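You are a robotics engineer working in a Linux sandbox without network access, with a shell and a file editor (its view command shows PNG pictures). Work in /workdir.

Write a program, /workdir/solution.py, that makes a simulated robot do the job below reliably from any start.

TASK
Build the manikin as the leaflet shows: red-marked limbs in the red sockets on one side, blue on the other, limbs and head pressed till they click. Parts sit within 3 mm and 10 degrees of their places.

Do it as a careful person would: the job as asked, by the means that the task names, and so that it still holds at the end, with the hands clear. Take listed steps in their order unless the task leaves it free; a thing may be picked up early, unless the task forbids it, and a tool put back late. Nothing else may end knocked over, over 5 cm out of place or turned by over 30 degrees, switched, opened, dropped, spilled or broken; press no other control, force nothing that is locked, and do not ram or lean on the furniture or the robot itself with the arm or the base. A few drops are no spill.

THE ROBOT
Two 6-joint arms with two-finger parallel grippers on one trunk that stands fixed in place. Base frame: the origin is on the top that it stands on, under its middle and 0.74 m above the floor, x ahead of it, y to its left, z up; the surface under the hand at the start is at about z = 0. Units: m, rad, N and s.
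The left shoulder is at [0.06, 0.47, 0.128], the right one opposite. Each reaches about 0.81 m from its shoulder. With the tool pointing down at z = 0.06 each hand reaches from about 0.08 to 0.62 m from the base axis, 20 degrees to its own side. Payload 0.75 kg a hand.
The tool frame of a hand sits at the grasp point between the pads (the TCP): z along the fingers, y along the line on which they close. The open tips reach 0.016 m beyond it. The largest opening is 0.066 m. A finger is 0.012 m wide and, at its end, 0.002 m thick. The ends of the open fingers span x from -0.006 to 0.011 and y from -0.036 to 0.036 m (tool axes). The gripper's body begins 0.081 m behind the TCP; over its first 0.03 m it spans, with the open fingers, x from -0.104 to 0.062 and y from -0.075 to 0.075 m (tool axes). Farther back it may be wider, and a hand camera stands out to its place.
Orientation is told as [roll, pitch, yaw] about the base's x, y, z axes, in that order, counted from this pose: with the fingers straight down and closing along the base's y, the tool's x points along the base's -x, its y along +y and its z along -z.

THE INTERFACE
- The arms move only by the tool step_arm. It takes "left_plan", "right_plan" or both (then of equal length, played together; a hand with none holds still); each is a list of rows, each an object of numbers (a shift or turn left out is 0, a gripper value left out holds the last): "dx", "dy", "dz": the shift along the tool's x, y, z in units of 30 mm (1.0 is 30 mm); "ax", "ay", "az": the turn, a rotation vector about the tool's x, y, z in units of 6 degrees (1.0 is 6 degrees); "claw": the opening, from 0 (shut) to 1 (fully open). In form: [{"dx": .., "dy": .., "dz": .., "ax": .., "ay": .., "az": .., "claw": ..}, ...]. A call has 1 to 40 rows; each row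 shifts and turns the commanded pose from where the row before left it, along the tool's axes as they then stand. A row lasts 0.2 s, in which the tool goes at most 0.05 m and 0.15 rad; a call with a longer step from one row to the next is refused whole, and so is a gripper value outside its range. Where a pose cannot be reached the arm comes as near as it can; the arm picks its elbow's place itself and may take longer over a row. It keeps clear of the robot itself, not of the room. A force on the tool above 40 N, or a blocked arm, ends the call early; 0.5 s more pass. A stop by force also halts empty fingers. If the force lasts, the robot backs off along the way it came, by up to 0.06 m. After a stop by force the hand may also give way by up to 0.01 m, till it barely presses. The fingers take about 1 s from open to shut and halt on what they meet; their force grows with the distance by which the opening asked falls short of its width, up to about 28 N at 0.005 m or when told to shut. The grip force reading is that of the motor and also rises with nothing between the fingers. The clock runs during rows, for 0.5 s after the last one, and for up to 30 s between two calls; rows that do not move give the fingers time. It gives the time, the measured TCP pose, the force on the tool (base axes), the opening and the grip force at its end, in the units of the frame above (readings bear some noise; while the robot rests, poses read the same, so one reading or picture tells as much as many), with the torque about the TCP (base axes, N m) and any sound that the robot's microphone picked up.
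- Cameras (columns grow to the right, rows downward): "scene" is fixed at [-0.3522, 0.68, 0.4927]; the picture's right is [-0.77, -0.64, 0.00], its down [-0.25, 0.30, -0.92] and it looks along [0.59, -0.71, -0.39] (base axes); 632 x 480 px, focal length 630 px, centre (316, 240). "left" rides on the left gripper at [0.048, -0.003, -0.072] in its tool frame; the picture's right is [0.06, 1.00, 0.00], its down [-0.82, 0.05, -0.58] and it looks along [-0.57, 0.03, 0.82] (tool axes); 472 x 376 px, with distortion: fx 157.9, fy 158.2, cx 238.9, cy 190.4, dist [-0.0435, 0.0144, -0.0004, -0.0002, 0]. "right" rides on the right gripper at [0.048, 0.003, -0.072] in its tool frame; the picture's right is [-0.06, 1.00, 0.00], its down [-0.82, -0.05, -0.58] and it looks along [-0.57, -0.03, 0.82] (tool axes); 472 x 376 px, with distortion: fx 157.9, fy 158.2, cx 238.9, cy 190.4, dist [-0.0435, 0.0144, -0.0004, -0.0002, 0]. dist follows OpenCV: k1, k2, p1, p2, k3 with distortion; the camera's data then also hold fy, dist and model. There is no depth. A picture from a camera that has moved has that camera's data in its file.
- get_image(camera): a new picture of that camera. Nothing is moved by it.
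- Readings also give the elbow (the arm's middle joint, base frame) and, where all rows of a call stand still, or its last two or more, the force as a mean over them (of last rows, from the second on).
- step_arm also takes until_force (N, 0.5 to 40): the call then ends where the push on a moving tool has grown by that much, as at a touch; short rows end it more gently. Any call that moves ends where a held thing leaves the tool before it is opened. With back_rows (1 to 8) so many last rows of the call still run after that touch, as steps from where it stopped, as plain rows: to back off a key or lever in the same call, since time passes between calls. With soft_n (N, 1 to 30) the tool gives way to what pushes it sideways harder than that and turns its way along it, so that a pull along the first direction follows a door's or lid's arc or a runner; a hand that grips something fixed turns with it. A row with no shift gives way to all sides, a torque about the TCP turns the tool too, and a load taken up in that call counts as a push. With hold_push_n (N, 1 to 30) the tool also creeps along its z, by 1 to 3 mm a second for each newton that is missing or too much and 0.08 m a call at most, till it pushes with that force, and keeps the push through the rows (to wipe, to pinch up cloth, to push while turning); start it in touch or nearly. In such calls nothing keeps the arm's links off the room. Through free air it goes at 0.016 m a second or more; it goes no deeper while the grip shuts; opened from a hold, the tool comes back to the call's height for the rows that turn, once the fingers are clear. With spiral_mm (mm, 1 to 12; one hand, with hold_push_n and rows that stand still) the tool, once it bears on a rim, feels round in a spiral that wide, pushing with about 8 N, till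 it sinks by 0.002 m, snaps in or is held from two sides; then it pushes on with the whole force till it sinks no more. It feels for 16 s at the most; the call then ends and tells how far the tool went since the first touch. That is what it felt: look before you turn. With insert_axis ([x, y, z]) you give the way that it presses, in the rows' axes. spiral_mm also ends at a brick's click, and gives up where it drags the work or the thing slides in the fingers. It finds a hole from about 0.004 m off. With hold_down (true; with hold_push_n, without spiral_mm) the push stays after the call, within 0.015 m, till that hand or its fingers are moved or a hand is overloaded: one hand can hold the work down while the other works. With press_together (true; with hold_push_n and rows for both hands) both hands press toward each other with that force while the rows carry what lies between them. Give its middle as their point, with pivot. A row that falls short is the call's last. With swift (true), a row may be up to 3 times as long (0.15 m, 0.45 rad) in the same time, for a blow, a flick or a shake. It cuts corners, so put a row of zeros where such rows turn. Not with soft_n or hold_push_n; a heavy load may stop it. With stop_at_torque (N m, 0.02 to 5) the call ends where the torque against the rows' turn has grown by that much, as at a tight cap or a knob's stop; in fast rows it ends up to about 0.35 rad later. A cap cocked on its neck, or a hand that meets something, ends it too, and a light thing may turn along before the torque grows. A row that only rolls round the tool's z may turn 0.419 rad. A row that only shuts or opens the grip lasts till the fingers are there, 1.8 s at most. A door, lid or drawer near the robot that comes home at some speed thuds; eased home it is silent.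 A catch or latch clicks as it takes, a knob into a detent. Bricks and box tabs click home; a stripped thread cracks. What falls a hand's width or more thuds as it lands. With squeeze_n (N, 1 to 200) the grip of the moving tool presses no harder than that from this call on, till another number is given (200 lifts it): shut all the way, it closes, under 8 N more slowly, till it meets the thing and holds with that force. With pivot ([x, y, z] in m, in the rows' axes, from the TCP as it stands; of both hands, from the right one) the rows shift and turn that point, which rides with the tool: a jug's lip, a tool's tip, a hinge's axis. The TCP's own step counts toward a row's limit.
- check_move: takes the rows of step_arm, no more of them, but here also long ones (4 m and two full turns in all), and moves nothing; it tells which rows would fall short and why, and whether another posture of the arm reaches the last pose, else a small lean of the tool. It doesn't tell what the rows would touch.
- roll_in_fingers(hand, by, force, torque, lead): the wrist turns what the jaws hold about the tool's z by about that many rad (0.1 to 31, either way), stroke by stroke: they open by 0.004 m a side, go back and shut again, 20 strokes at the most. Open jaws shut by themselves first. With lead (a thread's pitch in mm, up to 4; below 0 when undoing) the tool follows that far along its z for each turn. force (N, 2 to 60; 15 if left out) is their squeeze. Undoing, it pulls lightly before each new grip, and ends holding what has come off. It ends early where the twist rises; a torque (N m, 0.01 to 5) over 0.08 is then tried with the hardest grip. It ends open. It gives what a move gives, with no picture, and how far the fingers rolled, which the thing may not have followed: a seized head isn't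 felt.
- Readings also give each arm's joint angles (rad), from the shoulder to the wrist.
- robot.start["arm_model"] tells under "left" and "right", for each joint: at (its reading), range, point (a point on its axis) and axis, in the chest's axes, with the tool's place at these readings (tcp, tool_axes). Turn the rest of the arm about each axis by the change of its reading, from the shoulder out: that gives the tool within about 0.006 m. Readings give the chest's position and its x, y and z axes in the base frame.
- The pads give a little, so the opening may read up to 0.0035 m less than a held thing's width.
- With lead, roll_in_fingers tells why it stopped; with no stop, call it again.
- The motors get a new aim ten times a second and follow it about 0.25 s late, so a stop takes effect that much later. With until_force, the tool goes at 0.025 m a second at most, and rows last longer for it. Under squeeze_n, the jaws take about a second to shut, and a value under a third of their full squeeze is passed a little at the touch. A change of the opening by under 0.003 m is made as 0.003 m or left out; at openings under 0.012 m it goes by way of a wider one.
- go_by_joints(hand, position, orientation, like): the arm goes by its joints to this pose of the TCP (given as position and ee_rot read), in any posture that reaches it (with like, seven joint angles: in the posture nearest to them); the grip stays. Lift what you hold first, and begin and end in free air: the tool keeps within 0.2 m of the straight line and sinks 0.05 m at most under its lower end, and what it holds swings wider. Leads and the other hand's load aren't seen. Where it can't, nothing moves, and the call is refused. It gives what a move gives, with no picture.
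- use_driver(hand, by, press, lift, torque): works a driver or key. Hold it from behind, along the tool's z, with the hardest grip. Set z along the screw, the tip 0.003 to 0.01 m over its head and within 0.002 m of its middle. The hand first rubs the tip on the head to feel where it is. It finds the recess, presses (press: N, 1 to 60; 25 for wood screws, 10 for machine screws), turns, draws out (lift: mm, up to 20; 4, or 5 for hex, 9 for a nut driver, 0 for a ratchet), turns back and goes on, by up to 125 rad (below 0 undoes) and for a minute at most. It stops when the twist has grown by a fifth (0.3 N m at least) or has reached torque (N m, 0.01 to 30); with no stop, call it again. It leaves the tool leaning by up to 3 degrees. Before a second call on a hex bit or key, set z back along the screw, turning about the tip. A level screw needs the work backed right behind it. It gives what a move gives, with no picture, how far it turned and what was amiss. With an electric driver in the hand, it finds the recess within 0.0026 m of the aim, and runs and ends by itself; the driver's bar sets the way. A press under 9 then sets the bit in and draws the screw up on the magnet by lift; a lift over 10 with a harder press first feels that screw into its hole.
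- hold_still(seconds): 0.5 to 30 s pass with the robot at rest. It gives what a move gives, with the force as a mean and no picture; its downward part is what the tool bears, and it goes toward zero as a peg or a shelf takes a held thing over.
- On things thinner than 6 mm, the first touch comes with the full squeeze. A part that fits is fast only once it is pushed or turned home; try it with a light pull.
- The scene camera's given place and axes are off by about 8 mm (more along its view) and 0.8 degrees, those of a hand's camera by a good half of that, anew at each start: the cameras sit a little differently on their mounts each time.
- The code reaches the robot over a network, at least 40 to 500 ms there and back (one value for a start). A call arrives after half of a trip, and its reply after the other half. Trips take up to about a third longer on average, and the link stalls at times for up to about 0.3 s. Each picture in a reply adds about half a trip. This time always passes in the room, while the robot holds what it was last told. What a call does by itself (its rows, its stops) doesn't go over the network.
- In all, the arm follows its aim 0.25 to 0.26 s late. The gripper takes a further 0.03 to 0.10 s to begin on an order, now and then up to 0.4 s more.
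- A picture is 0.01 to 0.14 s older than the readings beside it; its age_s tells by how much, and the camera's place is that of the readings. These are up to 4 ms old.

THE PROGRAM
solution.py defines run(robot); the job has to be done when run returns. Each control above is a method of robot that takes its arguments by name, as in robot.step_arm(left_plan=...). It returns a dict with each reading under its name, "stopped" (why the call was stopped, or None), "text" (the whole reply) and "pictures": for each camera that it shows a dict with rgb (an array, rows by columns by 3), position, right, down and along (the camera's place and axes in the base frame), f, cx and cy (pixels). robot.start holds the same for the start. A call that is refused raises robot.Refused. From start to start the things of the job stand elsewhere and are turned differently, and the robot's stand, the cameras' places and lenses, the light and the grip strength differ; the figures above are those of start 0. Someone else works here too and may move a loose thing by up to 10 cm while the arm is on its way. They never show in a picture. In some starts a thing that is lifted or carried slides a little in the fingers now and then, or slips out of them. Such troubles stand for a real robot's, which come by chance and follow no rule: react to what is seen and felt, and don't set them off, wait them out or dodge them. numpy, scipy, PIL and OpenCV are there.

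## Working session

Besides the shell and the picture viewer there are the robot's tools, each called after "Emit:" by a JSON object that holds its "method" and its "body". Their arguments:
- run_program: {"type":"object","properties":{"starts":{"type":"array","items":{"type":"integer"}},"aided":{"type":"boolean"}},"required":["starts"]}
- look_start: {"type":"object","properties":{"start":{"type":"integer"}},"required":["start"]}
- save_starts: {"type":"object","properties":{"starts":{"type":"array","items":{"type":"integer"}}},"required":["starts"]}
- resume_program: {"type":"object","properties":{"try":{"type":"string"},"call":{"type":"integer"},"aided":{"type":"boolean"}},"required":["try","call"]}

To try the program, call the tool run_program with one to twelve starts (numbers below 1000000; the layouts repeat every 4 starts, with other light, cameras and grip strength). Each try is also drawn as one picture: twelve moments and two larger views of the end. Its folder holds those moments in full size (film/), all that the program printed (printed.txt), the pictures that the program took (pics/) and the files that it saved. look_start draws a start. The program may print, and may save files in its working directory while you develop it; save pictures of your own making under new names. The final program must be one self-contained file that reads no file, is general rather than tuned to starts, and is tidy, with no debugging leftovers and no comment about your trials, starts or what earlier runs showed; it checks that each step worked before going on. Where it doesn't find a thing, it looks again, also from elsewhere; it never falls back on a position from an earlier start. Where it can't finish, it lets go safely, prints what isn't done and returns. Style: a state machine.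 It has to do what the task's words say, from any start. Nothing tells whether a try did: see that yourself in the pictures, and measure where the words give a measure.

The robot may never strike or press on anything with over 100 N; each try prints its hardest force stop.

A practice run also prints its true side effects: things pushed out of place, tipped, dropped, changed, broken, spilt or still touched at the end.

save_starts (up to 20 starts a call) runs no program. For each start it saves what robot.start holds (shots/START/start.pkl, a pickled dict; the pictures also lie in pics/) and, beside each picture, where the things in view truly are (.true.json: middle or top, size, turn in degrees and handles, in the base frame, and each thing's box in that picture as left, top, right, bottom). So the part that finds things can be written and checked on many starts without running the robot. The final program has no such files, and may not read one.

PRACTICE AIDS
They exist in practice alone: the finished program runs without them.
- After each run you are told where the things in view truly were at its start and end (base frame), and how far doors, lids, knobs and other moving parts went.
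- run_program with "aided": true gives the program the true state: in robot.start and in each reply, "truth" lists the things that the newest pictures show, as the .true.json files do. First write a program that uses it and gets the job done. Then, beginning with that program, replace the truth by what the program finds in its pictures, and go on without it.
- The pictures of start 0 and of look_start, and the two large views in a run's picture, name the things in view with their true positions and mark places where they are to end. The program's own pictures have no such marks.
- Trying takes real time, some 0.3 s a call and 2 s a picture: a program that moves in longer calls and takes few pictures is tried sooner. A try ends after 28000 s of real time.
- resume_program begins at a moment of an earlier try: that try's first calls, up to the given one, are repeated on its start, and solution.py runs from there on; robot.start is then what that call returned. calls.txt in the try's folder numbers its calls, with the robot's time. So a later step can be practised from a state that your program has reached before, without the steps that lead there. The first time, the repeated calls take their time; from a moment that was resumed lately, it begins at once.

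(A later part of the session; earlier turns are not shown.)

```bash
cd /workdir && cat src/10_geometry.py src/15_shapes.py src/17_models.py
```

```text
from collections import namedtuple
from copy import copy
from functools import lru_cache
from itertools import islice, product

import cv2
import numpy as np
from scipy import ndimage, sparse
from scipy.spatial import ConvexHull, cKDTree
from scipy.spatial.transform import Rotation

SIDES = ("left", "right")
DEG = np.pi / 180
UP = np.array([0.0, 0.0, 1.0])
TOOL_DOWN = np.diag([-1.0, 1.0, -1.0])


class Trouble(Exception):
    """A step that did not work."""


# ---------------------------------------------------------------- geometry

def rot(vector):
    return cv2.Rodrigues(np.asarray(vector, float))[0]


def rotvec(matrix):
    return Rotation.from_matrix(matrix).as_rotvec()


def pose(position=(0, 0, 0), rotation=np.eye(3)):
    T = np.eye(4)
    T[:3, :3], T[:3, 3] = rotation, position
    return T


def flat_pose(x, y, z, yaw):
    return pose((x, y, z), rot(UP * yaw))


def inv(T):
    return np.linalg.inv(T)


def apply(T, points):
    return np.asarray(points) @ T[:3, :3].T + T[:3, 3]


def nudged(T, step):
    """T shifted by step[:3] and turned in its place by step[3:], in the outer frame."""
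    return pose(T[:3, 3] + step[:3], rot(step[3:]) @ T[:3, :3])


def shifted(T, shift):
    return pose(T[:3, 3] + shift, T[:3, :3])


def gap(A, B):
    """The step that nudges B onto A."""
    return np.r_[A[:3, 3] - B[:3, 3], rotvec(A[:3, :3] @ B[:3, :3].T)]


def between(A, B, share):
    return nudged(A, share * gap(B, A))


def norm(vectors):
    return np.linalg.norm(vectors, axis=-1)


def unit(vectors):
    vectors = np.asarray(vectors, float)
    return vectors / np.maximum(norm(vectors), 1e-12)[..., None]


def wrap(angle):
    return (angle + np.pi) % (2 * np.pi) - np.pi


def bearing(vector):
    return np.arctan2(vector[1], vector[0])


def tilt_of(T):
    return np.arccos(np.clip(T[2, 2], -1, 1))


def aim(heading, tilt, roll=0.0):
    """Tool axes with the fingers swung from straight down towards a heading."""
    return Rotation.from_euler("xyz", [roll, -tilt, heading]).as_matrix() @ TOOL_DOWN


def towards(direction):
    """The shortest turn from straight up to a direction."""
    return rot(unit(np.cross(UP, direction) + 1e-9) * np.arccos(np.clip(unit(direction)[2], -1, 1)))


def sphere(count):
    """Directions that are spread evenly."""
    z, turn = np.linspace(1, -1, count), 2.4 * np.arange(count)
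    return np.c_[np.sqrt(1 - z * z) * np.cos(turn), np.sqrt(1 - z * z) * np.sin(turn), z]


def axes_matrix(axes):
    u, _, vt = np.linalg.svd(np.array(axes, float).T)
    return u @ vt


class Chain:
    """Kinematics of one arm, in the base frame."""

    def __init__(self, start, side):
        model = start["arm_model"][side]
        chest = pose(np.round(start["chest position"], 3), axes_matrix(start["chest axes"]))
        self.used = [i for i, axis in enumerate(model["axis"]) if any(axis)]
        at, axis, point, limits = (np.array(model[key])[self.used]
                                   for key in ("at", "axis", "point", "range"))
        self.at, self.limits = at, limits
        self.axes, self.points = unit(axis) @ chest[:3, :3].T, apply(chest, point)
        self.tool = chest @ pose(model["tcp"], axes_matrix(model["tool_axes"]))
        self.upright = self.forward(np.zeros(6))

    def changed(self, zeros, motion):
        """The chain with these angles added to all readings, and moved as a whole."""
        chain = copy(self)
        chain.at, chain.tool = self.at - zeros, motion @ self.tool
        chain.axes, chain.points = self.axes @ motion[:3, :3].T, apply(motion, self.points)
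        return chain

    def forward(self, q):
        """The tool's pose, and a point on each joint's axis with that axis."""
        R, t = np.eye(3), np.zeros(3)
        points, axes = np.empty((6, 3)), np.empty((6, 3))
        for i in range(6):
            points[i], axes[i] = R @ self.points[i] + t, R @ self.axes[i]
            R = R @ rot(self.axes[i] * (q[i] - self.at[i]))
            t = points[i] - R @ self.points[i]
        return pose(t, R) @ self.tool, points, axes

    def jacobian(self, q):
        T, points, axes = self.forward(q)
        return T, np.vstack([np.cross(axes, T[:3, 3] - points).T, axes.T])

    def solve(self, target, q):
        """Joint angles near q that reach the target, or None."""
        for _ in range(30):
            T, J = self.jacobian(q)
            error = gap(target, T)
            if np.abs(error).max() < 2e-5:
                return q
            step = np.linalg.solve(J.T @ J + 1e-5 * np.eye(6), J.T @ error)
            q = q + step * min(1.0, 0.4 / np.abs(step).max())
        return None

    def refined(self, q, tool):
        """The joint readings, made to agree with the finer reading of the tool's pose."""
        exact = self.solve(tool, q)
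        return q if exact is None else exact

    def postures(self, target):
        """Roughly the joint angles that reach the target with the elbow up, for both ways of the wrist."""
        tool, points, axes = self.upright
        wrist = target[:3, 3] - norm(tool[:3, 3] - points[4]) * target[:3, 2] - points[1]
        upper, fore, span = norm(points[2] - points[1]), norm(points[4] - points[2]), norm(wrist)
        if not 0.1 < span < upper + fore:
            return []
        lean = np.arctan2(norm(wrist[:2]), wrist[2])
        upper_lean = lean - np.arccos((upper ** 2 + span ** 2 - fore ** 2) / (2 * upper * span))
        fore_lean = lean + np.arccos((fore ** 2 + span ** 2 - upper ** 2) / (2 * fore * span))
        shoulder = upper_lean - np.arctan2(*(points[2] - points[1])[[0, 2]])
        R = (rot(UP * bearing(wrist)) @ rot((0, fore_lean, 0))).T @ target[:3, :3]
        roll, bend, spin = bearing(R[:, 2]), np.arccos(np.clip(R[2, 2], -1, 1)), np.arctan2(R[2, 1], -R[2, 0])
        signs = np.sign(axes.sum(1))
        return [wrap(signs * (bearing(wrist), shoulder, fore_lean - shoulder, roll + flip, bend * np.cos(flip), spin + flip))
                for flip in (0, np.pi)]


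# ---------------------------------------------------------------- convex solids

class Solid:
    """A convex body of one material."""

    def __init__(self, vertices, material):
        self.vertices, self.material = np.asarray(vertices, float), material
        hull = ConvexHull(self.vertices)
        self.facets, self.volume = hull.equations, hull.volume
        self.planes = self.facets[np.unique(self.facets.round(6), axis=0, return_index=True)[1]]
        this, corner = np.nonzero(hull.neighbors > np.arange(len(self.facets))[:, None])
        self.edge_facets = np.c_[this, hull.neighbors[this, corner]]
        self.edges = np.c_[hull.simplices[this, (corner + 1) % 3], hull.simplices[this, (corner + 2) % 3]]
        self.middle = (self.vertices.min(0) + self.vertices.max(0)) / 2
        self.radius = norm(self.vertices - self.middle).max()

    def distance(self, points):
        """A lower bound of the distance of each point; below zero inside."""
        return (points @ self.planes[:, :3].T + self.planes[:, 3]).max(-1)

    def outline(self, eye, spacing):
        """Points on the outline seen from the eye, an angle of spacing apart, with outward normals."""
        front = (self.facets[:, :3] @ eye + self.facets[:, 3] > 0)[self.edge_facets]
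        ends = self.edges[front[:, 0] != front[:, 1]]
        a, b = self.vertices[ends[:, 0]], self.vertices[ends[:, 1]]
        normals = np.cross(unit(a - eye), unit(b - eye))
        spans = norm(normals) / spacing
        normals = unit(normals) * np.sign((normals * (a - self.vertices.mean(0))).sum(1))[:, None]
        total = np.cumsum(spans)
        marks = np.arange(0.5, spans.sum())
        k = np.searchsorted(total, marks)
        share = ((total[k] - marks) / spans[k])[:, None]
        return a[k] + share * (b[k] - a[k]), normals[k]

    def entry(self, eye, directions):
        """How far each unit ray from the eye runs till it enters; infinite if it misses."""
        out = np.full(len(directions), np.inf)
        near = np.flatnonzero(norm(np.cross(directions, self.middle - eye)) < self.radius)
        if len(near):
            slope = directions[near] @ self.planes[:, :3].T + 1e-12
            run = -(self.planes[:, :3] @ eye + self.planes[:, 3]) / slope
            enter, leave = np.where(slope < 0, run, 0).max(1), np.where(slope > 0, run, np.inf).min(1)
            out[near] = np.where(enter < leave, enter, np.inf)
        return out

    @lru_cache(200)
    def surface(self, spacing):
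        """Points that cover the surface."""
        a, b = self.vertices[self.edges[:, 0]], self.vertices[self.edges[:, 1]]
        shares = np.linspace(0, 1, int(norm(b - a).max() / spacing) + 2)[:, None, None]
        axes = [np.arange(low, high + spacing, spacing) for low, high in zip(self.vertices.min(0), self.vertices.max(0))]
        grid = np.stack(np.meshgrid(*axes), -1).reshape(-1, 3)
        heights = grid @ self.planes[:, :3].T + self.planes[:, 3]
        depth = heights.max(1)
        skin = (grid - depth[:, None] * self.planes[heights.argmax(1), :3])[(depth <= 0) & (depth > -spacing)]
        points = np.vstack([(a + shares * (b - a)).reshape(-1, 3), skin])
        return points[np.unique(np.round(points / spacing), axis=0, return_index=True)[1]]


def loft(rings, at=(0, 0, 0), sides=24):
    """Vertices of a stack of ellipses, each given as (z, radius) or (z, x radius, y radius)."""
    turn = np.arange(sides) * 2 * np.pi / sides
    return np.vstack([np.c_[ring[1] * np.cos(turn), ring[-1] * np.sin(turn), np.full(sides, ring[0])]
                      for ring in rings]) + at


def block(slices, at=(0, 0, 0)):
    """Vertices of a stack of rectangles, each given as (z, half length in x, half length in y)."""
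    return np.array([(i * x, j * y, z) for z, x, y in slices for i in (-1, 1) for j in (-1, 1)], float) + at


def ball(centre, radius):
    return loft([(radius * np.sin(a), radius * np.cos(a)) for a in np.linspace(-80, 80, 9) * DEG], centre, 18)


def barrel(start, end, rings):
    """Vertices of a loft along the line from start to end; a ring's z is its share of that line."""
    line = np.subtract(end, start)
    z = unit(line)
    x = unit(np.cross([0, 1, 0], z))
    body = loft([(ring[0] * norm(line), *ring[1:]) for ring in rings], sides=18)
    return body @ np.array([x, np.cross(z, x), z]) + start


# ---------------------------------------------------------------- the shapes of the job, in millimetres
# A part's frame has x towards the manikin's blue side, y towards its back and z up.

def solids(*pieces):
    return [Solid(np.asarray(vertices) / 1000, material) for vertices, material in pieces]


def patch(x, y, z, half_x, half_y):
    return block([(z - 0.1, half_x, half_y), (z + 0.1, half_x, half_y)], (x, y, 0))


def disc(x, y, z, *radii):
    return loft([(z - 0.1, *radii), (z + 0.1, *radii)], (x, y, 0), 18)


def cuboid(x, y, z):
    return [(a, b, c) for a in x for b in y for c in z]


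def peg(half_x, half_y, length):
    return block([(0, half_x, half_y), (1 - length, half_x, half_y), (-length, half_x - 1, half_y - 1)])


def foot():
    turns = np.linspace(0, np.pi / 2, 4)
    return [(side * (8.5 - radius + (radius - inset) * np.cos(a)), y + way * (radius - inset) * np.sin(a), z)
            for y, way, radius in ((-13.2, -1, 6.8), (8.4, 1, 5.6)) for side in (-1, 1) for a in turns
            for z, inset in ((0, 1.2), (1.2, 0), (7.5, 0), (8.7, 1.2))]


def leg_shape(ankle, knee, hip, colour):
    return solids((peg(5.1, 9, 12), "wood"), (foot(), "wood"),
                  (ball(ankle, 6.6), "wood"), (ball(knee, 8.5), "wood"), (ball(hip, 10.9), "wood"),
                  (barrel(ankle, knee, [(0.06, 6), (0.35, 8.5), (0.68, 10.1), (0.92, 8.5)]), "wood"),
                  (barrel(knee, hip, [(0.08, 8.6), (0.35, 10.9), (0.68, 12.7), (0.88, 10.8)]), "wood"),
                  (disc(0, -11.1, 8.8, 4.4), colour))


def arm_shape(shoulder, elbow, wrist, tip, colour):
    return solids((peg(3.3, 3.9, 14.5), "peg"), (loft([(0, 6.9), (4.8, 6.9)], sides=18), colour),
                  (ball(shoulder, 9.5), "wood"), (ball(elbow, 6.4), "wood"), (ball(wrist, 5), "wood"),
                  (barrel(shoulder, elbow, [(0.15, 7.1), (0.38, 8.1), (0.65, 7.3), (0.93, 5.9)]), "wood"),
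                  (barrel(elbow, wrist, [(0.07, 5.9), (0.3, 7.3), (0.62, 6.4), (0.94, 4.6)]), "wood"),
                  (barrel(wrist, tip, [(0.1, 4.1), (0.45, 6.9), (1, 3.2)]), "wood"))


def holder_shape(post):
    return solids((block([(0, 75, 35), (20, 75, 35)]), "holder"),
                  (block([(20, 8.8, 11.9), (105, 8.8, 11.9)], (post, 0, 0)), "holder"))


JOINTS = {"red leg": np.array([(0, 5.9, 14.6), (0.4, 2.9, 72.1), (0.7, 3.5, 127.9)]),
          "blue leg": np.array([(-0.1, 6.2, 15.3), (-4.3, -6.4, 74.5), (-15.7, 12.9, 128.4)]),
          "red arm": np.array([(-2, -0.8, 9.8), (-50.3, -0.3, 30.8), (-60.9, 0.1, 76.7), (-58.6, -0.4, 103.5)]),
          "blue arm": np.array([(8.5, -1.7, 9.6), (52.7, 1.1, -17), (48.9, -10.1, -63.5), (46.2, -17.3, -88.8)])}
SHAPES = {
    "stand": solids((loft([(0, 69.9), (16.5, 69.9), (19.5, 66.9)], sides=48), "base"),
                    (loft([(19.5, 3.2), (154, 3.2)], sides=12), "metal"),
                    (loft([(154, 5.7), (160, 5.7)], sides=18), "metal"),
                    (block([(160, 2.5, 2.5), (295, 2.5, 2.5), (297, 1.2, 1.2)]), "metal"),
                    (patch(-19.4, -4.5, 19.5, 4.8, 8.8), "hole"), (patch(34.1, -12.6, 19.5, 4.8, 8.8), "hole"),
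                    (disc(-18.8, -37.7, 19.5, 5), "red"), (disc(33.8, -45.9, 19.5, 5), "blue")),
    "leaflet": solids((cuboid((-210, 210), (-97, 97), [0]) + cuboid((-210, 210), (50, 60), [265]), "paper")),
    "red holder": holder_shape(-40),
    "blue holder": holder_shape(40),
    "red leg": leg_shape(*JOINTS["red leg"], "red"),
    "blue leg": leg_shape(*JOINTS["blue leg"], "blue"),
    "pelvis": solids((loft([(0, 28.1, 18), (4.5, 32.3, 20.2), (17.6, 31, 19.4), (32, 23.8, 14.8)]), "wood"),
                     (patch(0, 0, 32, 2.5, 2.5), "hole")),
    "waist": solids((loft([(0, 12.8), (4.7, 16.6), (9, 17.3), (13.3, 16.6), (18, 12.8)]), "wood"),
                    (disc(0, 0, 18, 3.3), "hole")),
    "chest": solids((loft([(0, 24.5, 12.2), (16, 33.8, 17.2), (30.5, 40.1, 20.6), (43, 43.4, 21.5)]), "wood"),
                    (loft([(43, 20.8, 20.7), (50, 21, 19.6), (55, 18.1, 16.7), (58, 9.1, 9.8)]), "wood"),
                    (disc(-33.1, 0, 43, 8.8, 11), "red"), (disc(33.1, 0, 43, 8.8, 11), "blue"), (patch(0, 0, 58, 2.5, 2.5), "hole"),
                    (patch(-33.1, 0, 43, 3.3, 4.4), "hole"), (patch(33.1, 0, 43, 3.3, 4.4), "hole")),
    "neck": solids((loft([(0, 8.3), (2.7, 9.9), (12.3, 10.1), (15, 8.8)]), "wood"), (disc(0, 0, 15, 3.3), "hole")),
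    "head": solids((loft([(0, 9.6), (4, 12.5), (9, 14.4), (15, 15.7), (22, 16.2), (28, 15.3), (33, 13.4), (37.3, 9.5), (40, 2.6)]),
                    "wood")),
    "red arm": arm_shape(*JOINTS["red arm"], "red"),
    "blue arm": arm_shape(*JOINTS["blue arm"], "blue"),
}

# The hand in its tool frame; a finger as it stands when shut, on the side of +y.
FINGER = solids((cuboid((-0.5, 10), (0.5, 2.5), [16]) + cuboid((-20, 21), (5.5, 22), [-41]), "robot"),
                (cuboid((-20, 21), (5.5, 22), [-41]) + cuboid((-27, 32), (7, 25), (-52, -62))
                 + cuboid((-20, 23), (7, 25), [-81]), "robot"))
PALM = solids((cuboid((-22, 26), (-75, 75), (-105, -80)), "robot"),
              (cuboid((-38, 31), (-28, 28), (-165, -90)), "robot"),
              (cuboid((-106, -38), (-22, 22), (-140, -84)), "robot"))
HAND_CAMERA = solids((cuboid((26, 62), (-12, 12), (-92, -68)), "robot"))
TRUNK = solids((loft([(0, 48), (55, 48), (110, 38)]), "robot"),
               (barrel((0, 0, 80), (-260, 0, 700), [(0, 24), (1, 24)]), "robot"))


class Thing:
    """Solids that move as one, and where they are believed to be."""

    def __init__(self, name, shape, where=pose(), spacing=0.004):
        self.name, self.solids, self.pose, self.spacing = name, shape, where, spacing

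    @property
    def corners(self):
        return np.vstack([solid.vertices for solid in self.solids])

    @property
    def middle(self):
        return (self.corners.min(0) + self.corners.max(0)) / 2

    @property
    def radius(self):
        return norm(self.corners - self.middle).max()

    def at(self, where):
        return Thing(self.name, self.solids, where, self.spacing)

    def distance(self, points):
        local = apply(inv(self.pose), points)
        return np.min([solid.distance(local) for solid in self.solids], 0)

    def skin(self):
        """Points all over it, in its own frame."""
        return np.vstack([solid.surface(self.spacing) for solid in self.solids])


def joined(thing, others):
    """The thing with the others as parts of it."""
    parts = [Solid(apply(inv(thing.pose) @ other.pose, solid.vertices), solid.material) for other in others for solid in other.solids]
    return Thing(thing.name, thing.solids + parts, thing.pose)


def finger_poses(opening):
    return [pose((0, sign * opening / 2, 0), np.diag([1, sign, 1])) for sign in (1, -1)]


def hand_things(tool, opening):
    return [Thing("finger", FINGER, tool @ T, 0.008) for T in finger_poses(opening)] + [Thing("palm", PALM, tool, 0.012)]
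```

```bash
cd /workdir && cat src/20_camera.py src/25_fit.py
```

```text
# ---------------------------------------------------------------- pictures and calibration

# How far a rig may be from what is told: each joint's zero, the camera on its mount, and the arm's foot on the table.
RIG_SPREAD = np.r_[[2 * DEG] * 6, [0.005] * 3, [0.6 * DEG] * 3, [0.002] * 3, [0.25 * DEG] * 3]


class Rig:
    """An arm with its camera: what the readings say, and how the truth differs from that."""

    def __init__(self, start, side):
        self.side = side
        self.chain = Chain(start, side)
        self.told_mount = inv(self.chain.tool) @ told_pose(start["pictures"][side])
        self.limits = self.chain.limits + (0.06, -0.06)
        self.limits[2, 0] = 0.45        # the elbow stays bent
        self.cast = np.zeros(2)         # the tint of the light and the camera
        self.correct(np.zeros_like(RIG_SPREAD))

    def correct(self, errors):
        self.errors = errors
        self.mount = nudged(self.told_mount, errors[6:12])
        self.motion = nudged(pose(self.chain.points[1]), errors[12:]) @ pose(-self.chain.points[1])
        self.true = self.chain.changed(errors[:6], self.motion)

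    def tool(self, q):
        return self.true.forward(q)[0]

    def solve(self, target, near):
        """The joint readings at which the tool truly is at the target, or None; no joint goes farther past a limit."""
        q = self.true.solve(target, near)
        return q if q is not None and self.excess(q) <= self.excess(near) else None

    def excess(self, q):
        return np.abs(q - np.clip(q, *self.limits.T)).max()

    def postures(self, target):
        return [q for q in (q - self.errors[:6] for q in self.chain.postures(inv(self.motion) @ target)) if not self.excess(q)]

    def camera_jacobian(self, q):
        """How the camera's pose changes with the errors."""
        T, points, axes = self.true.forward(q)
        eye, R = (T @ self.mount)[:3, 3], T[:3, :3]
        J = np.zeros((6, len(self.errors)))
        J[:3, :6], J[3:, :6] = np.cross(axes, eye - points).T, axes.T
        J[:3, 6:9], J[3:, 9:12] = R, R
        J[:, 12:], J[:3, 15:] = np.eye(6), np.cross(np.eye(3), eye - self.chain.points[1]).T
        return J


def told_pose(picture):
    return pose(picture["position"], axes_matrix([picture[k] for k in ("right", "down", "along")]))


class View:
    """One picture of a hand camera."""

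    def __init__(self, picture, rig, q, opening):
        self.rig, self.opening = rig, opening
        self.rgb = np.asarray(picture["rgb"], np.uint8)
        self.size = np.array(self.rgb.shape[1::-1])
        self.focal = np.array([picture["f"], picture.get("fy", picture["f"])])
        self.centre = np.array([picture["cx"], picture["cy"]]) - 0.5
        self.dist = np.array(picture.get("dist", np.zeros(5)), float)
        self.q = rig.chain.refined(q, told_pose(picture) @ inv(rig.told_mount))
        red, green, blue = np.moveaxis(self.rgb.astype(np.float32), -1, 0)
        self.colour = np.dstack([(red + green + blue) / 3, 1.5 * (red - green), green - blue])
        self.maps, self.other_arm = {}, []
        self.tools = {}     # where each hand was
        self.then = {}      # for things in a hand, what takes them back to where they were
        self.place()

    def place(self):
        self.tool = self.rig.tool(self.q)
        self.pose = self.tool @ self.rig.mount
        self.fingers = hand_things(self.tool, self.opening)[:2]

    def pixels(self, points):
        """Pixel places of points given in the camera's frame."""
        depth = np.maximum(points[..., 2], 0.2 * norm(points[..., :2]) + 1e-6)
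        x, y = points[..., 0] / depth, points[..., 1] / depth
        k1, k2, p1, p2, k3 = self.dist
        r = x * x + y * y
        s = np.minimum(r, 4.0)
        radial = 1 + s * (k1 + s * (k2 + s * k3))
        return np.stack([x * radial + 2 * p1 * x * y + p2 * (r + 2 * x * x),
                         y * radial + 2 * p2 * x * y + p1 * (r + 2 * y * y)], -1) * self.focal + self.centre

    def project(self, points):
        return self.pixels(apply(inv(self.pose), points))

    def contains(self, points, margin=5):
        local = apply(inv(self.pose), points)
        pixels = self.pixels(local)
        return (local[..., 2] > 0.01) & (pixels > margin).all(-1) & (pixels < self.size - 1 - margin).all(-1)

    def rays(self, pixels):
        """Directions of pixels in the camera's frame."""
        flat = ((np.asarray(pixels, float) - self.centre) / self.focal).reshape(-1, 1, 2)
        flat = cv2.undistortPoints(flat, np.eye(3), self.dist)[:, 0]
        return unit(np.c_[flat, np.ones(len(flat))])


def free_pixels(view, things, margin=0):
    """1 where none of the things shows, nor anything within so many pixels of them."""
    mask = np.ones(view.rgb.shape[:2], np.uint8)
    for thing in things:
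        for solid in thing.solids:
            corners = cv2.convexHull(view.project(apply(thing.pose, solid.surface(thing.spacing))).astype(np.float32))
            cv2.fillConvexPoly(mask, np.round(corners).astype(np.int32), 0)
    return cv2.erode(mask, np.ones((2 * margin + 1,) * 2))


def find_features(view):
    sift = cv2.SIFT_create(1200, contrastThreshold=0.012, enable_precise_upscale=True)
    points, looks = sift.detectAndCompute(cv2.cvtColor(view.rgb, cv2.COLOR_RGB2GRAY), free_pixels(view, view.fingers, 8))
    if len(points) < 10:
        return None
    pixels = np.array([point.pt for point in points])
    return pixels, view.rays(pixels), np.sqrt(looks / looks.sum(1, keepdims=True))


def match_features(first, second, baseline, slack):
    """Index pairs of features that look alike and whose rays, given in the base frame, miss each other by less than an angle."""
    (rays, looks), (other_rays, other_looks) = first, second
    planes = unit(np.cross(baseline, rays))
    meeting = (np.abs(planes @ other_rays.T) < slack) & (other_rays @ baseline < (rays @ baseline)[:, None] + slack)
    likeness = np.where(meeting, looks @ other_looks.T, 0.7)
    best = likeness.argmax(1)
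    top = -np.partition(-likeness, 1, axis=1)[:, :2]
    mutual = likeness.argmax(0)[best] == np.arange(len(best))
    i = np.flatnonzero(mutual & (1 - top[:, 0] < 0.5 * (1 - top[:, 1])))
    return zip(i, best[i])


def feature_tracks(views, features, slack):
    """Sightings of points that show in several views: view index, point index, pixel, ray."""
    parent = {}

    def root(key):
        while parent.setdefault(key, key) != key:
            key = parent[key]
        return key

    turned = [(rays @ view.pose[:3, :3].T, looks) for view, (_, rays, looks) in zip(views, features)]
    for i, view in enumerate(views):
        for j, other in enumerate(views[:i]):
            if view.pose[:3, 2] @ other.pose[:3, 2] > 0.2:
                for a, b in match_features(turned[i], turned[j], unit((other.pose - view.pose)[:3, 3]), slack):
                    parent[root((i, a))] = root((j, b))
    groups = {}
    for key in list(parent):
        groups.setdefault(root(key), []).append(key)
    tracks = [g for g in groups.values() if 3 <= len(g) == len({i for i, _ in g})]
    return [np.array(column) for column in zip(*[
        (i, n, features[i][0][k], features[i][1][k]) for n, track in enumerate(tracks) for i, k in track])]


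def calibrate(views, rigs):
    """Finds the rigs' errors from features that show in several views; tells whether enough of them agree."""
    found = [(view, features) for view, features in zip(views, map(find_features, views)) if features]
    views, features, count = [view for view, _ in found], [features for _, features in found], 0
    for slack, scales in ((0.2, (16, 8, 4, 2, 1, 0.5)), (0.015, (1, 0.5, 0.4))):
        sightings = feature_tracks(views, features, slack)
        count = adjust(views, rigs, sightings, scales) if sightings else 0
    for rig in rigs:
        if count > 400:
            rig.cast = measure_cast([view for view in views if view.rig is rig])
        else:
            rig.correct(np.zeros_like(RIG_SPREAD))
    return count > 400


def adjust(views, rigs, sightings, scales):
    """Bundle adjustment, forgiving misses of ever fewer pixels; gives the number of sightings that fit."""
    seen_by, point, pixels, rays = sightings
    cameras = np.array([view.pose for view in views])
    n_views, n_points, n_seen = len(views), point.max() + 1, len(point)
    first = np.unique(point, return_index=True)[1]
    anchors = cameras[seen_by[first], :3, 3]
    directions = np.einsum("nij,nj->ni", cameras[seen_by[first], :3, :3], rays[first])
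    groups = [np.flatnonzero(seen_by == i) for i in range(n_views)]

    def misses(offsets):
        local = np.einsum("nji,nj->ni", cameras[seen_by, :3, :3], offsets)
        out = np.empty((n_seen, 2))
        for view, group in zip(views, groups):
            out[group] = view.pixels(local[group]) - pixels[group]
        return out

    def offsets_at(nearness):
        return directions[point] + nearness[point, None] * (anchors[point] - cameras[seen_by, :3, 3])

    trials = np.array([0.1, 0.3, 0.6, 1, 1.5, 2, 3, 4, 6, 8])
    costs = [np.bincount(point, np.minimum(norm(misses(offsets_at(np.full(n_points, t)))), 40)) for t in trials]
    nearness = trials[np.argmin(costs, 0)]

    size = len(RIG_SPREAD)
    n_free = 6 * n_views + size * len(rigs)
    wobble = np.r_[[0.0003] * 3, [0.06 * DEG] * 3]
    spread = np.tile(RIG_SPREAD, len(rigs))
    lines = np.arange(2 * n_seen).reshape(-1, 2, 1)

    def blocks(values, index, width):
        places = index[:, None, None] * values.shape[2] + np.arange(values.shape[2])
        line, place = np.broadcast_arrays(lines, places)
        return sparse.csr_matrix((values.ravel(), (line.ravel(), place.ravel())), (2 * n_seen, width))

    for scale in np.repeat(scales, 4):
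        offsets = offsets_at(nearness)
        miss = misses(offsets)
        weight = (norm(miss) < 5 * scale) / np.sqrt(1 + (norm(miss) / scale) ** 2) / 0.4
        slope = np.stack([misses(offsets + 1e-6 * e) - miss for e in np.eye(3)], -1) * 1e6 * weight[:, None, None]
        across = unit(np.cross(directions, [0.3, 0.2, 1.0]))
        across = np.stack([across, np.cross(directions, across)], -1)
        baseline = anchors[point] - cameras[seen_by, :3, 3]
        A = blocks(np.concatenate([-slope * nearness[point, None, None], np.cross(slope, offsets[:, None])], -1),
                   seen_by, n_free)
        B = blocks(slope @ np.concatenate([across[point], baseline[..., None]], -1), point, 3 * n_points)
        residual = (miss * weight[:, None]).ravel()
        D = (B.T @ B + sparse.diags(np.tile([9, 9, 0.25], n_points))).tobsr((3, 3))
        D.data = np.linalg.inv(D.data)
        AB = A.T @ B
        H = (A.T @ A - AB @ D @ AB.T).toarray()
        g = A.T @ residual - AB @ (D @ (B.T @ residual))

        ties, slack = np.zeros((6 * n_views, n_free)), np.zeros(6 * n_views)
        for i, view in enumerate(views):
            rows, at = slice(6 * i, 6 * i + 6), 6 * n_views + size * rigs.index(view.rig)
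            ties[rows, rows] = np.diag(1 / wobble)
            ties[rows, at:at + size] = -view.rig.camera_jacobian(view.q) / wobble[:, None]
            slack[rows] = gap(cameras[i], view.pose) / wobble
        H += ties.T @ ties + np.diag(np.r_[np.zeros(6 * n_views), spread ** -2])
        g += ties.T @ slack + np.r_[np.zeros(6 * n_views), np.concatenate([r.errors for r in rigs]) / spread ** 2]

        step = -np.linalg.solve(H, g)
        moves = -(D @ (B.T @ residual + AB.T @ step)).reshape(-1, 3)
        directions = directions + np.einsum("nij,nj->ni", across, moves[:, :2])
        nearness = np.clip(nearness + moves[:, 2], -0.1, 15)
        for rig, change in zip(rigs, step[6 * n_views:].reshape(-1, size)):
            rig.correct(rig.errors + change)
        for i, view in enumerate(views):
            cameras[i] = nudged(cameras[i], step[6 * i:6 * i + 6])
            view.place()
    return int((norm(misses(offsets_at(nearness))) < 1).sum())


# ---------------------------------------------------------------- fitting shapes to pictures

# Colour of each material as log(red / green) and log(green / blue), then the spread of each.
COLOURS = {"wood": (0.14, 0.27, 0.11, 0.15), "peg": (0.14, 0.27, 0.11, 0.15), "holder": (0.27, 0.34, 0.15, 0.18),
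           "base": (0.29, 0.21, 0.15, 0.14), "metal": (0.01, 0.05, 0.1, 0.1), "paper": (0.08, 0.14, 0.09, 0.12)}
TABLE_COLOUR = (-0.10, 0.15)
VIEW_SPREAD = np.r_[[0.0007] * 3, [0.12 * DEG] * 3]       # how well a camera's pose is known
Fit = namedtuple("Fit", "pose score count")
FITS = 0.15     # the share of an outline that lies on edges if the thing is there


def spread_of(shift, height, lean, turn):
    """A pose's uncertainty, from millimetres sideways and up, and degrees of lean and turn."""
    return np.r_[np.array([shift, shift, height]) / 1000, np.array([lean, lean, turn]) * DEG]


def tints(view):
    """For each pixel its red value, and its log(red / green) and log(green / blue) without the camera's cast."""
    rgb = cv2.GaussianBlur(view.rgb.astype(np.float32), (0, 0), 0.6)
    return rgb[..., 0], *np.moveaxis(-np.diff(np.log(rgb + 10)) - view.rig.cast.astype(np.float32), -1, 0)


def likeness(view, material):
    """For each pixel, from 0 to 1, how much it looks like the material."""
    if material not in view.maps:
        red, a, b = tints(view)
        if material in COLOURS:
            a0, b0, sa, sb = COLOURS[material]
            rich = np.clip(np.minimum((330 - red) / 200, red / 60), 0.3, 1)       # colours pale in glare and in the dark
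            like = np.exp(-0.25 * ((((a - rich * a0) / sa) ** 2 + ((b - rich * b0) / sb) ** 2) / (0.3 + 0.7 * rich) ** 2) ** 2)
        else:
            like = {"red": 2.5 * (a - b - 0.1), "blue": 0.4 - 2 * (a + b), "hole": 0.9 * (4.9 - np.log(red + 10)),
                    "table": (a < -0.04) & (b > 0.04) & (red > 35)}[material]
        view.maps[material] = np.clip(like, 0, 1).astype(np.float32)
    return view.maps[material]


def sample(image, pixels):
    pixels = np.asarray(pixels, np.float32)
    return cv2.remap(image, pixels[..., 0], pixels[..., 1], cv2.INTER_LINEAR, borderMode=cv2.BORDER_REPLICATE)


def visible_outline(view, thing, scene, spacing=2.5):
    """The outline that should show in the view: points and normals in the thing's frame, and solid numbers."""
    pixel = 1 / view.focal[0]
    eye = apply(inv(thing.pose), view.pose[:3, 3])
    pieces = [solid.outline(eye, spacing * pixel) for solid in thing.solids]
    points, normals = (np.vstack(column) for column in zip(*pieces))
    index = np.concatenate([np.full(len(piece[0]), i) for i, piece in enumerate(pieces)])
    keep = view.contains(apply(thing.pose, points)) & (thing.distance(apply(thing.pose, points)) > -0.0004)
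    points, normals, index = points[keep], normals[keep], index[keep]
    materials = np.array([solid.material for solid in thing.solids])[index]
    depth, rays = norm(points - eye), unit(points - eye)
    keep = np.ones(len(points), bool)
    for other in scene + view.fingers + view.other_arm:
        T = inv(other.pose) @ thing.pose
        origin = apply(T, eye)
        beside, within = (unit(rays + k * pixel * normals) @ T[:3, :3].T for k in (1.5, -1.5))
        for i, solid in enumerate(other.solids):
            live = keep & ~((index == i) & (other is thing))
            run = solid.entry(origin, beside[live])
            hidden = np.where(materials[live] == solid.material, np.isfinite(run), run < depth[live] - 0.004)
            keep[live] = ~hidden & (solid.entry(origin, within[live]) > depth[live] - 0.004)
    return points[keep], normals[keep], index[keep]


def find_edges(view, points, normals, materials, reach):
    """Edges along the normal of each outline point: its pixel and normal, their offsets and merits."""
    pixels = view.project(points)
    local = view.project(points + 1e-4 * np.cross(normals, unit(points - view.pose[:3, 3]))) - pixels
    along = unit(local)
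    across = along[:, ::-1] * (1, -1)
    across *= np.sign(((view.project(points + 1e-4 * normals) - pixels) * across).sum(1))[:, None]
    steps = np.arange(-reach - 2, reach + 2.1, 0.5)
    line = pixels[:, None] + steps[:, None] * across[:, None]
    strips = [sample(view.colour, line + k * along[:, None]) for k in (-1, 0, 1)]
    colour = sum(strips) / 3
    slope = norm(colour[:, 2:] - colour[:, :-2]) / (colour[:, 1:-1, 0] + 25)
    skew = (norm(strips[2] - strips[0]) / (colour[..., 0] + 25))[:, 4:-4]
    like = np.empty(line.shape[:2], np.float32)
    for material in set(materials):
        like[materials == material] = sample(likeness(view, material), line[materials == material])
    before, here, after = slope[:, 2:-4], slope[:, 3:-3], slope[:, 4:-2]
    inside, outside = np.maximum(like[:, :-8], like[:, 2:-6]), like[:, 8:]
    merit = ((here >= before) & (here > after)) * here / (here + 0.08) * np.clip(inside - 0.7 * outside, 0, 1)
    merit /= 1 + (1.5 * skew / (here + 1e-6)) ** 2
    merit *= 0.6 / (merit.max(1, keepdims=True) + 0.1)      # a faint edge counts if it has no rival
    offsets = steps[4:-4] + 0.25 * np.clip((after - before) / np.maximum(2 * here - before - after, 1e-6), -1, 1)
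    return pixels, across, offsets, merit


def pick_edges(offsets, merit, moved, width):
    """The likeliest edge of each line once the outline has moved: its distance and weight."""
    distance = offsets - moved[:, None]
    vote = merit * np.exp(-0.5 * (distance / width) ** 2)
    rows, best = np.arange(len(vote)), vote.argmax(1)
    return distance[rows, best], vote[rows, best]


def outline_lines(view, thing, scene, reach):
    """For the thing's outline in a view: how each point moves with the thing, and the edges across it."""
    points, normals, index = visible_outline(view, thing, scene)
    if len(points) < 4:
        return None
    points, normals = apply(thing.pose, points), normals @ thing.pose[:3, :3].T
    materials = np.array([solid.material for solid in thing.solids])[index]
    pixels, across, offsets, merit = find_edges(view, points, normals, materials, reach)
    slope = np.stack([((view.project(points + 1e-6 * e) - pixels) * across).sum(1) * 1e6 for e in np.eye(3)], 1)
    return points, slope, offsets, merit


def fit(guesses, views, scene, widths=(3, 1.5, 1, 0.8), focus=None):
    """Lays the outlines of things on their edges, while each view may give a little.

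    A guess is a thing, the spread of its pose, and the point (in its frame) about which it may turn.
    The outline near the focus counts most.
    Gives for each its new pose, the share of its outline that lies on edges, and that outline's number of points.
    """
    things, views = [guess[0].at(guess[0].pose) for guess in guesses], [copy(view) for view in views]
    spread = np.concatenate([guess[1] for guess in guesses] + [VIEW_SPREAD] * len(views))
    drift = np.zeros(len(spread))
    for turn, width in enumerate(widths):
        reach, columns = int(3 * width + 7) if turn == 0 else 6, []
        pivots = [apply(thing.pose, guess[2]) for thing, guess in zip(things, guesses)]
        for i, (k, view) in product(range(len(things)), enumerate(views, len(things))):
            shown = [thing.at(view.then.get(thing.name, pose()) @ thing.pose) for thing in things]
            lines = outline_lines(view, shown[i], scene + shown, reach)
            if lines:
                points, slope = lines[:2]
                J = np.zeros((len(points), len(spread)))
                J[:, 6 * i:6 * i + 6] = np.c_[slope, np.cross(points - pivots[i], slope)]
                J[:, 6 * k:6 * k + 6] = -np.c_[slope, np.cross(points - view.pose[:3, 3], slope)]
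                stress = np.ones(len(J)) if focus is None else 0.5 + 3 * np.exp(-(norm(points - focus) / 0.016) ** 2)
                columns.append((J, *lines[2:], stress, np.full(len(J), i)))
        if not columns:
            return [Fit(guess[0].pose, 0.0, 0) for guess in guesses]
        J, offsets, merit, stress, owner = (np.concatenate(column) for column in zip(*columns))
        step = np.zeros(len(spread))
        if turn == 0:
            for i in set(owner):
                own = slice(6 * i, 6 * i + 6)
                step[own] = best_guess(J[owner == i, own], merit[owner == i], spread[own], reach)
            width = width / 1.5
        for _ in range(5):
            distance, weight = pick_edges(offsets, merit, J @ step, width)
            weight = weight * stress
            step = step + np.linalg.solve((J.T * weight) @ J + np.diag(spread ** -2.0),
                                          J.T @ (weight * distance) - (drift + step) / spread ** 2)
        drift += step
        for body, pivot, change in zip(things + views, pivots + [view.pose[:3, 3] for view in views], step.reshape(-1, 6)):
            body.pose = nudged(pose(pivot), change) @ pose(-pivot) @ body.pose
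    votes = pick_edges(offsets, merit, J @ step, 1.0)[1]
    return [Fit(thing.pose, votes[owner == i].sum() / (np.sum(owner == i) + 5), np.sum(owner == i)) for i, thing in enumerate(things)]


def search(guess, views, scene, wide):
    """Fits one thing from many first poses within a wide spread, and gives the best fit."""
    thing, spread, pivot = guess
    pivot, fits = pose(apply(thing.pose, pivot)), []
    for step in [np.zeros(6)] + [sign * 1.3 * axis for axis in np.diag(wide)[wide > spread] for sign in (1, -1)]:
        start = thing.at(nudged(pivot, step) @ inv(pivot) @ thing.pose)
        fits.append(fit([(start, *guess[1:])], views, scene, (3, 2, 1))[0])
    return max(fits, key=lambda found: found.score - 0.004 * np.sum((gap(found.pose @ inv(thing.pose) @ pivot, pivot) / wide) ** 2))


def best_guess(J, merit, spread, reach):
    """Of many random steps within the spread, the one that puts most of the outline near edges."""
    some = slice(None, None, max(1, len(J) // 400))
    steps = np.random.default_rng(0).normal(size=(1500, 6)) * np.linspace(0, 1.3, 1500)[:, None]
    places = np.arange(merit.shape[1])
    votes = (merit[some, :, None] * np.exp(-0.5 * ((places[:, None] - places) / 3) ** 2)).max(1)
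    columns = np.round(2 * ((steps * spread) @ J[some].T + reach)).astype(int) + 1
    gains = np.pad(votes, ((0, 0), (1, 1)))[np.arange(len(votes)), np.clip(columns, 0, len(places) + 1)].mean(1)
    return steps[np.argmax(gains - 0.002 * (steps ** 2).sum(1))] * spread
```

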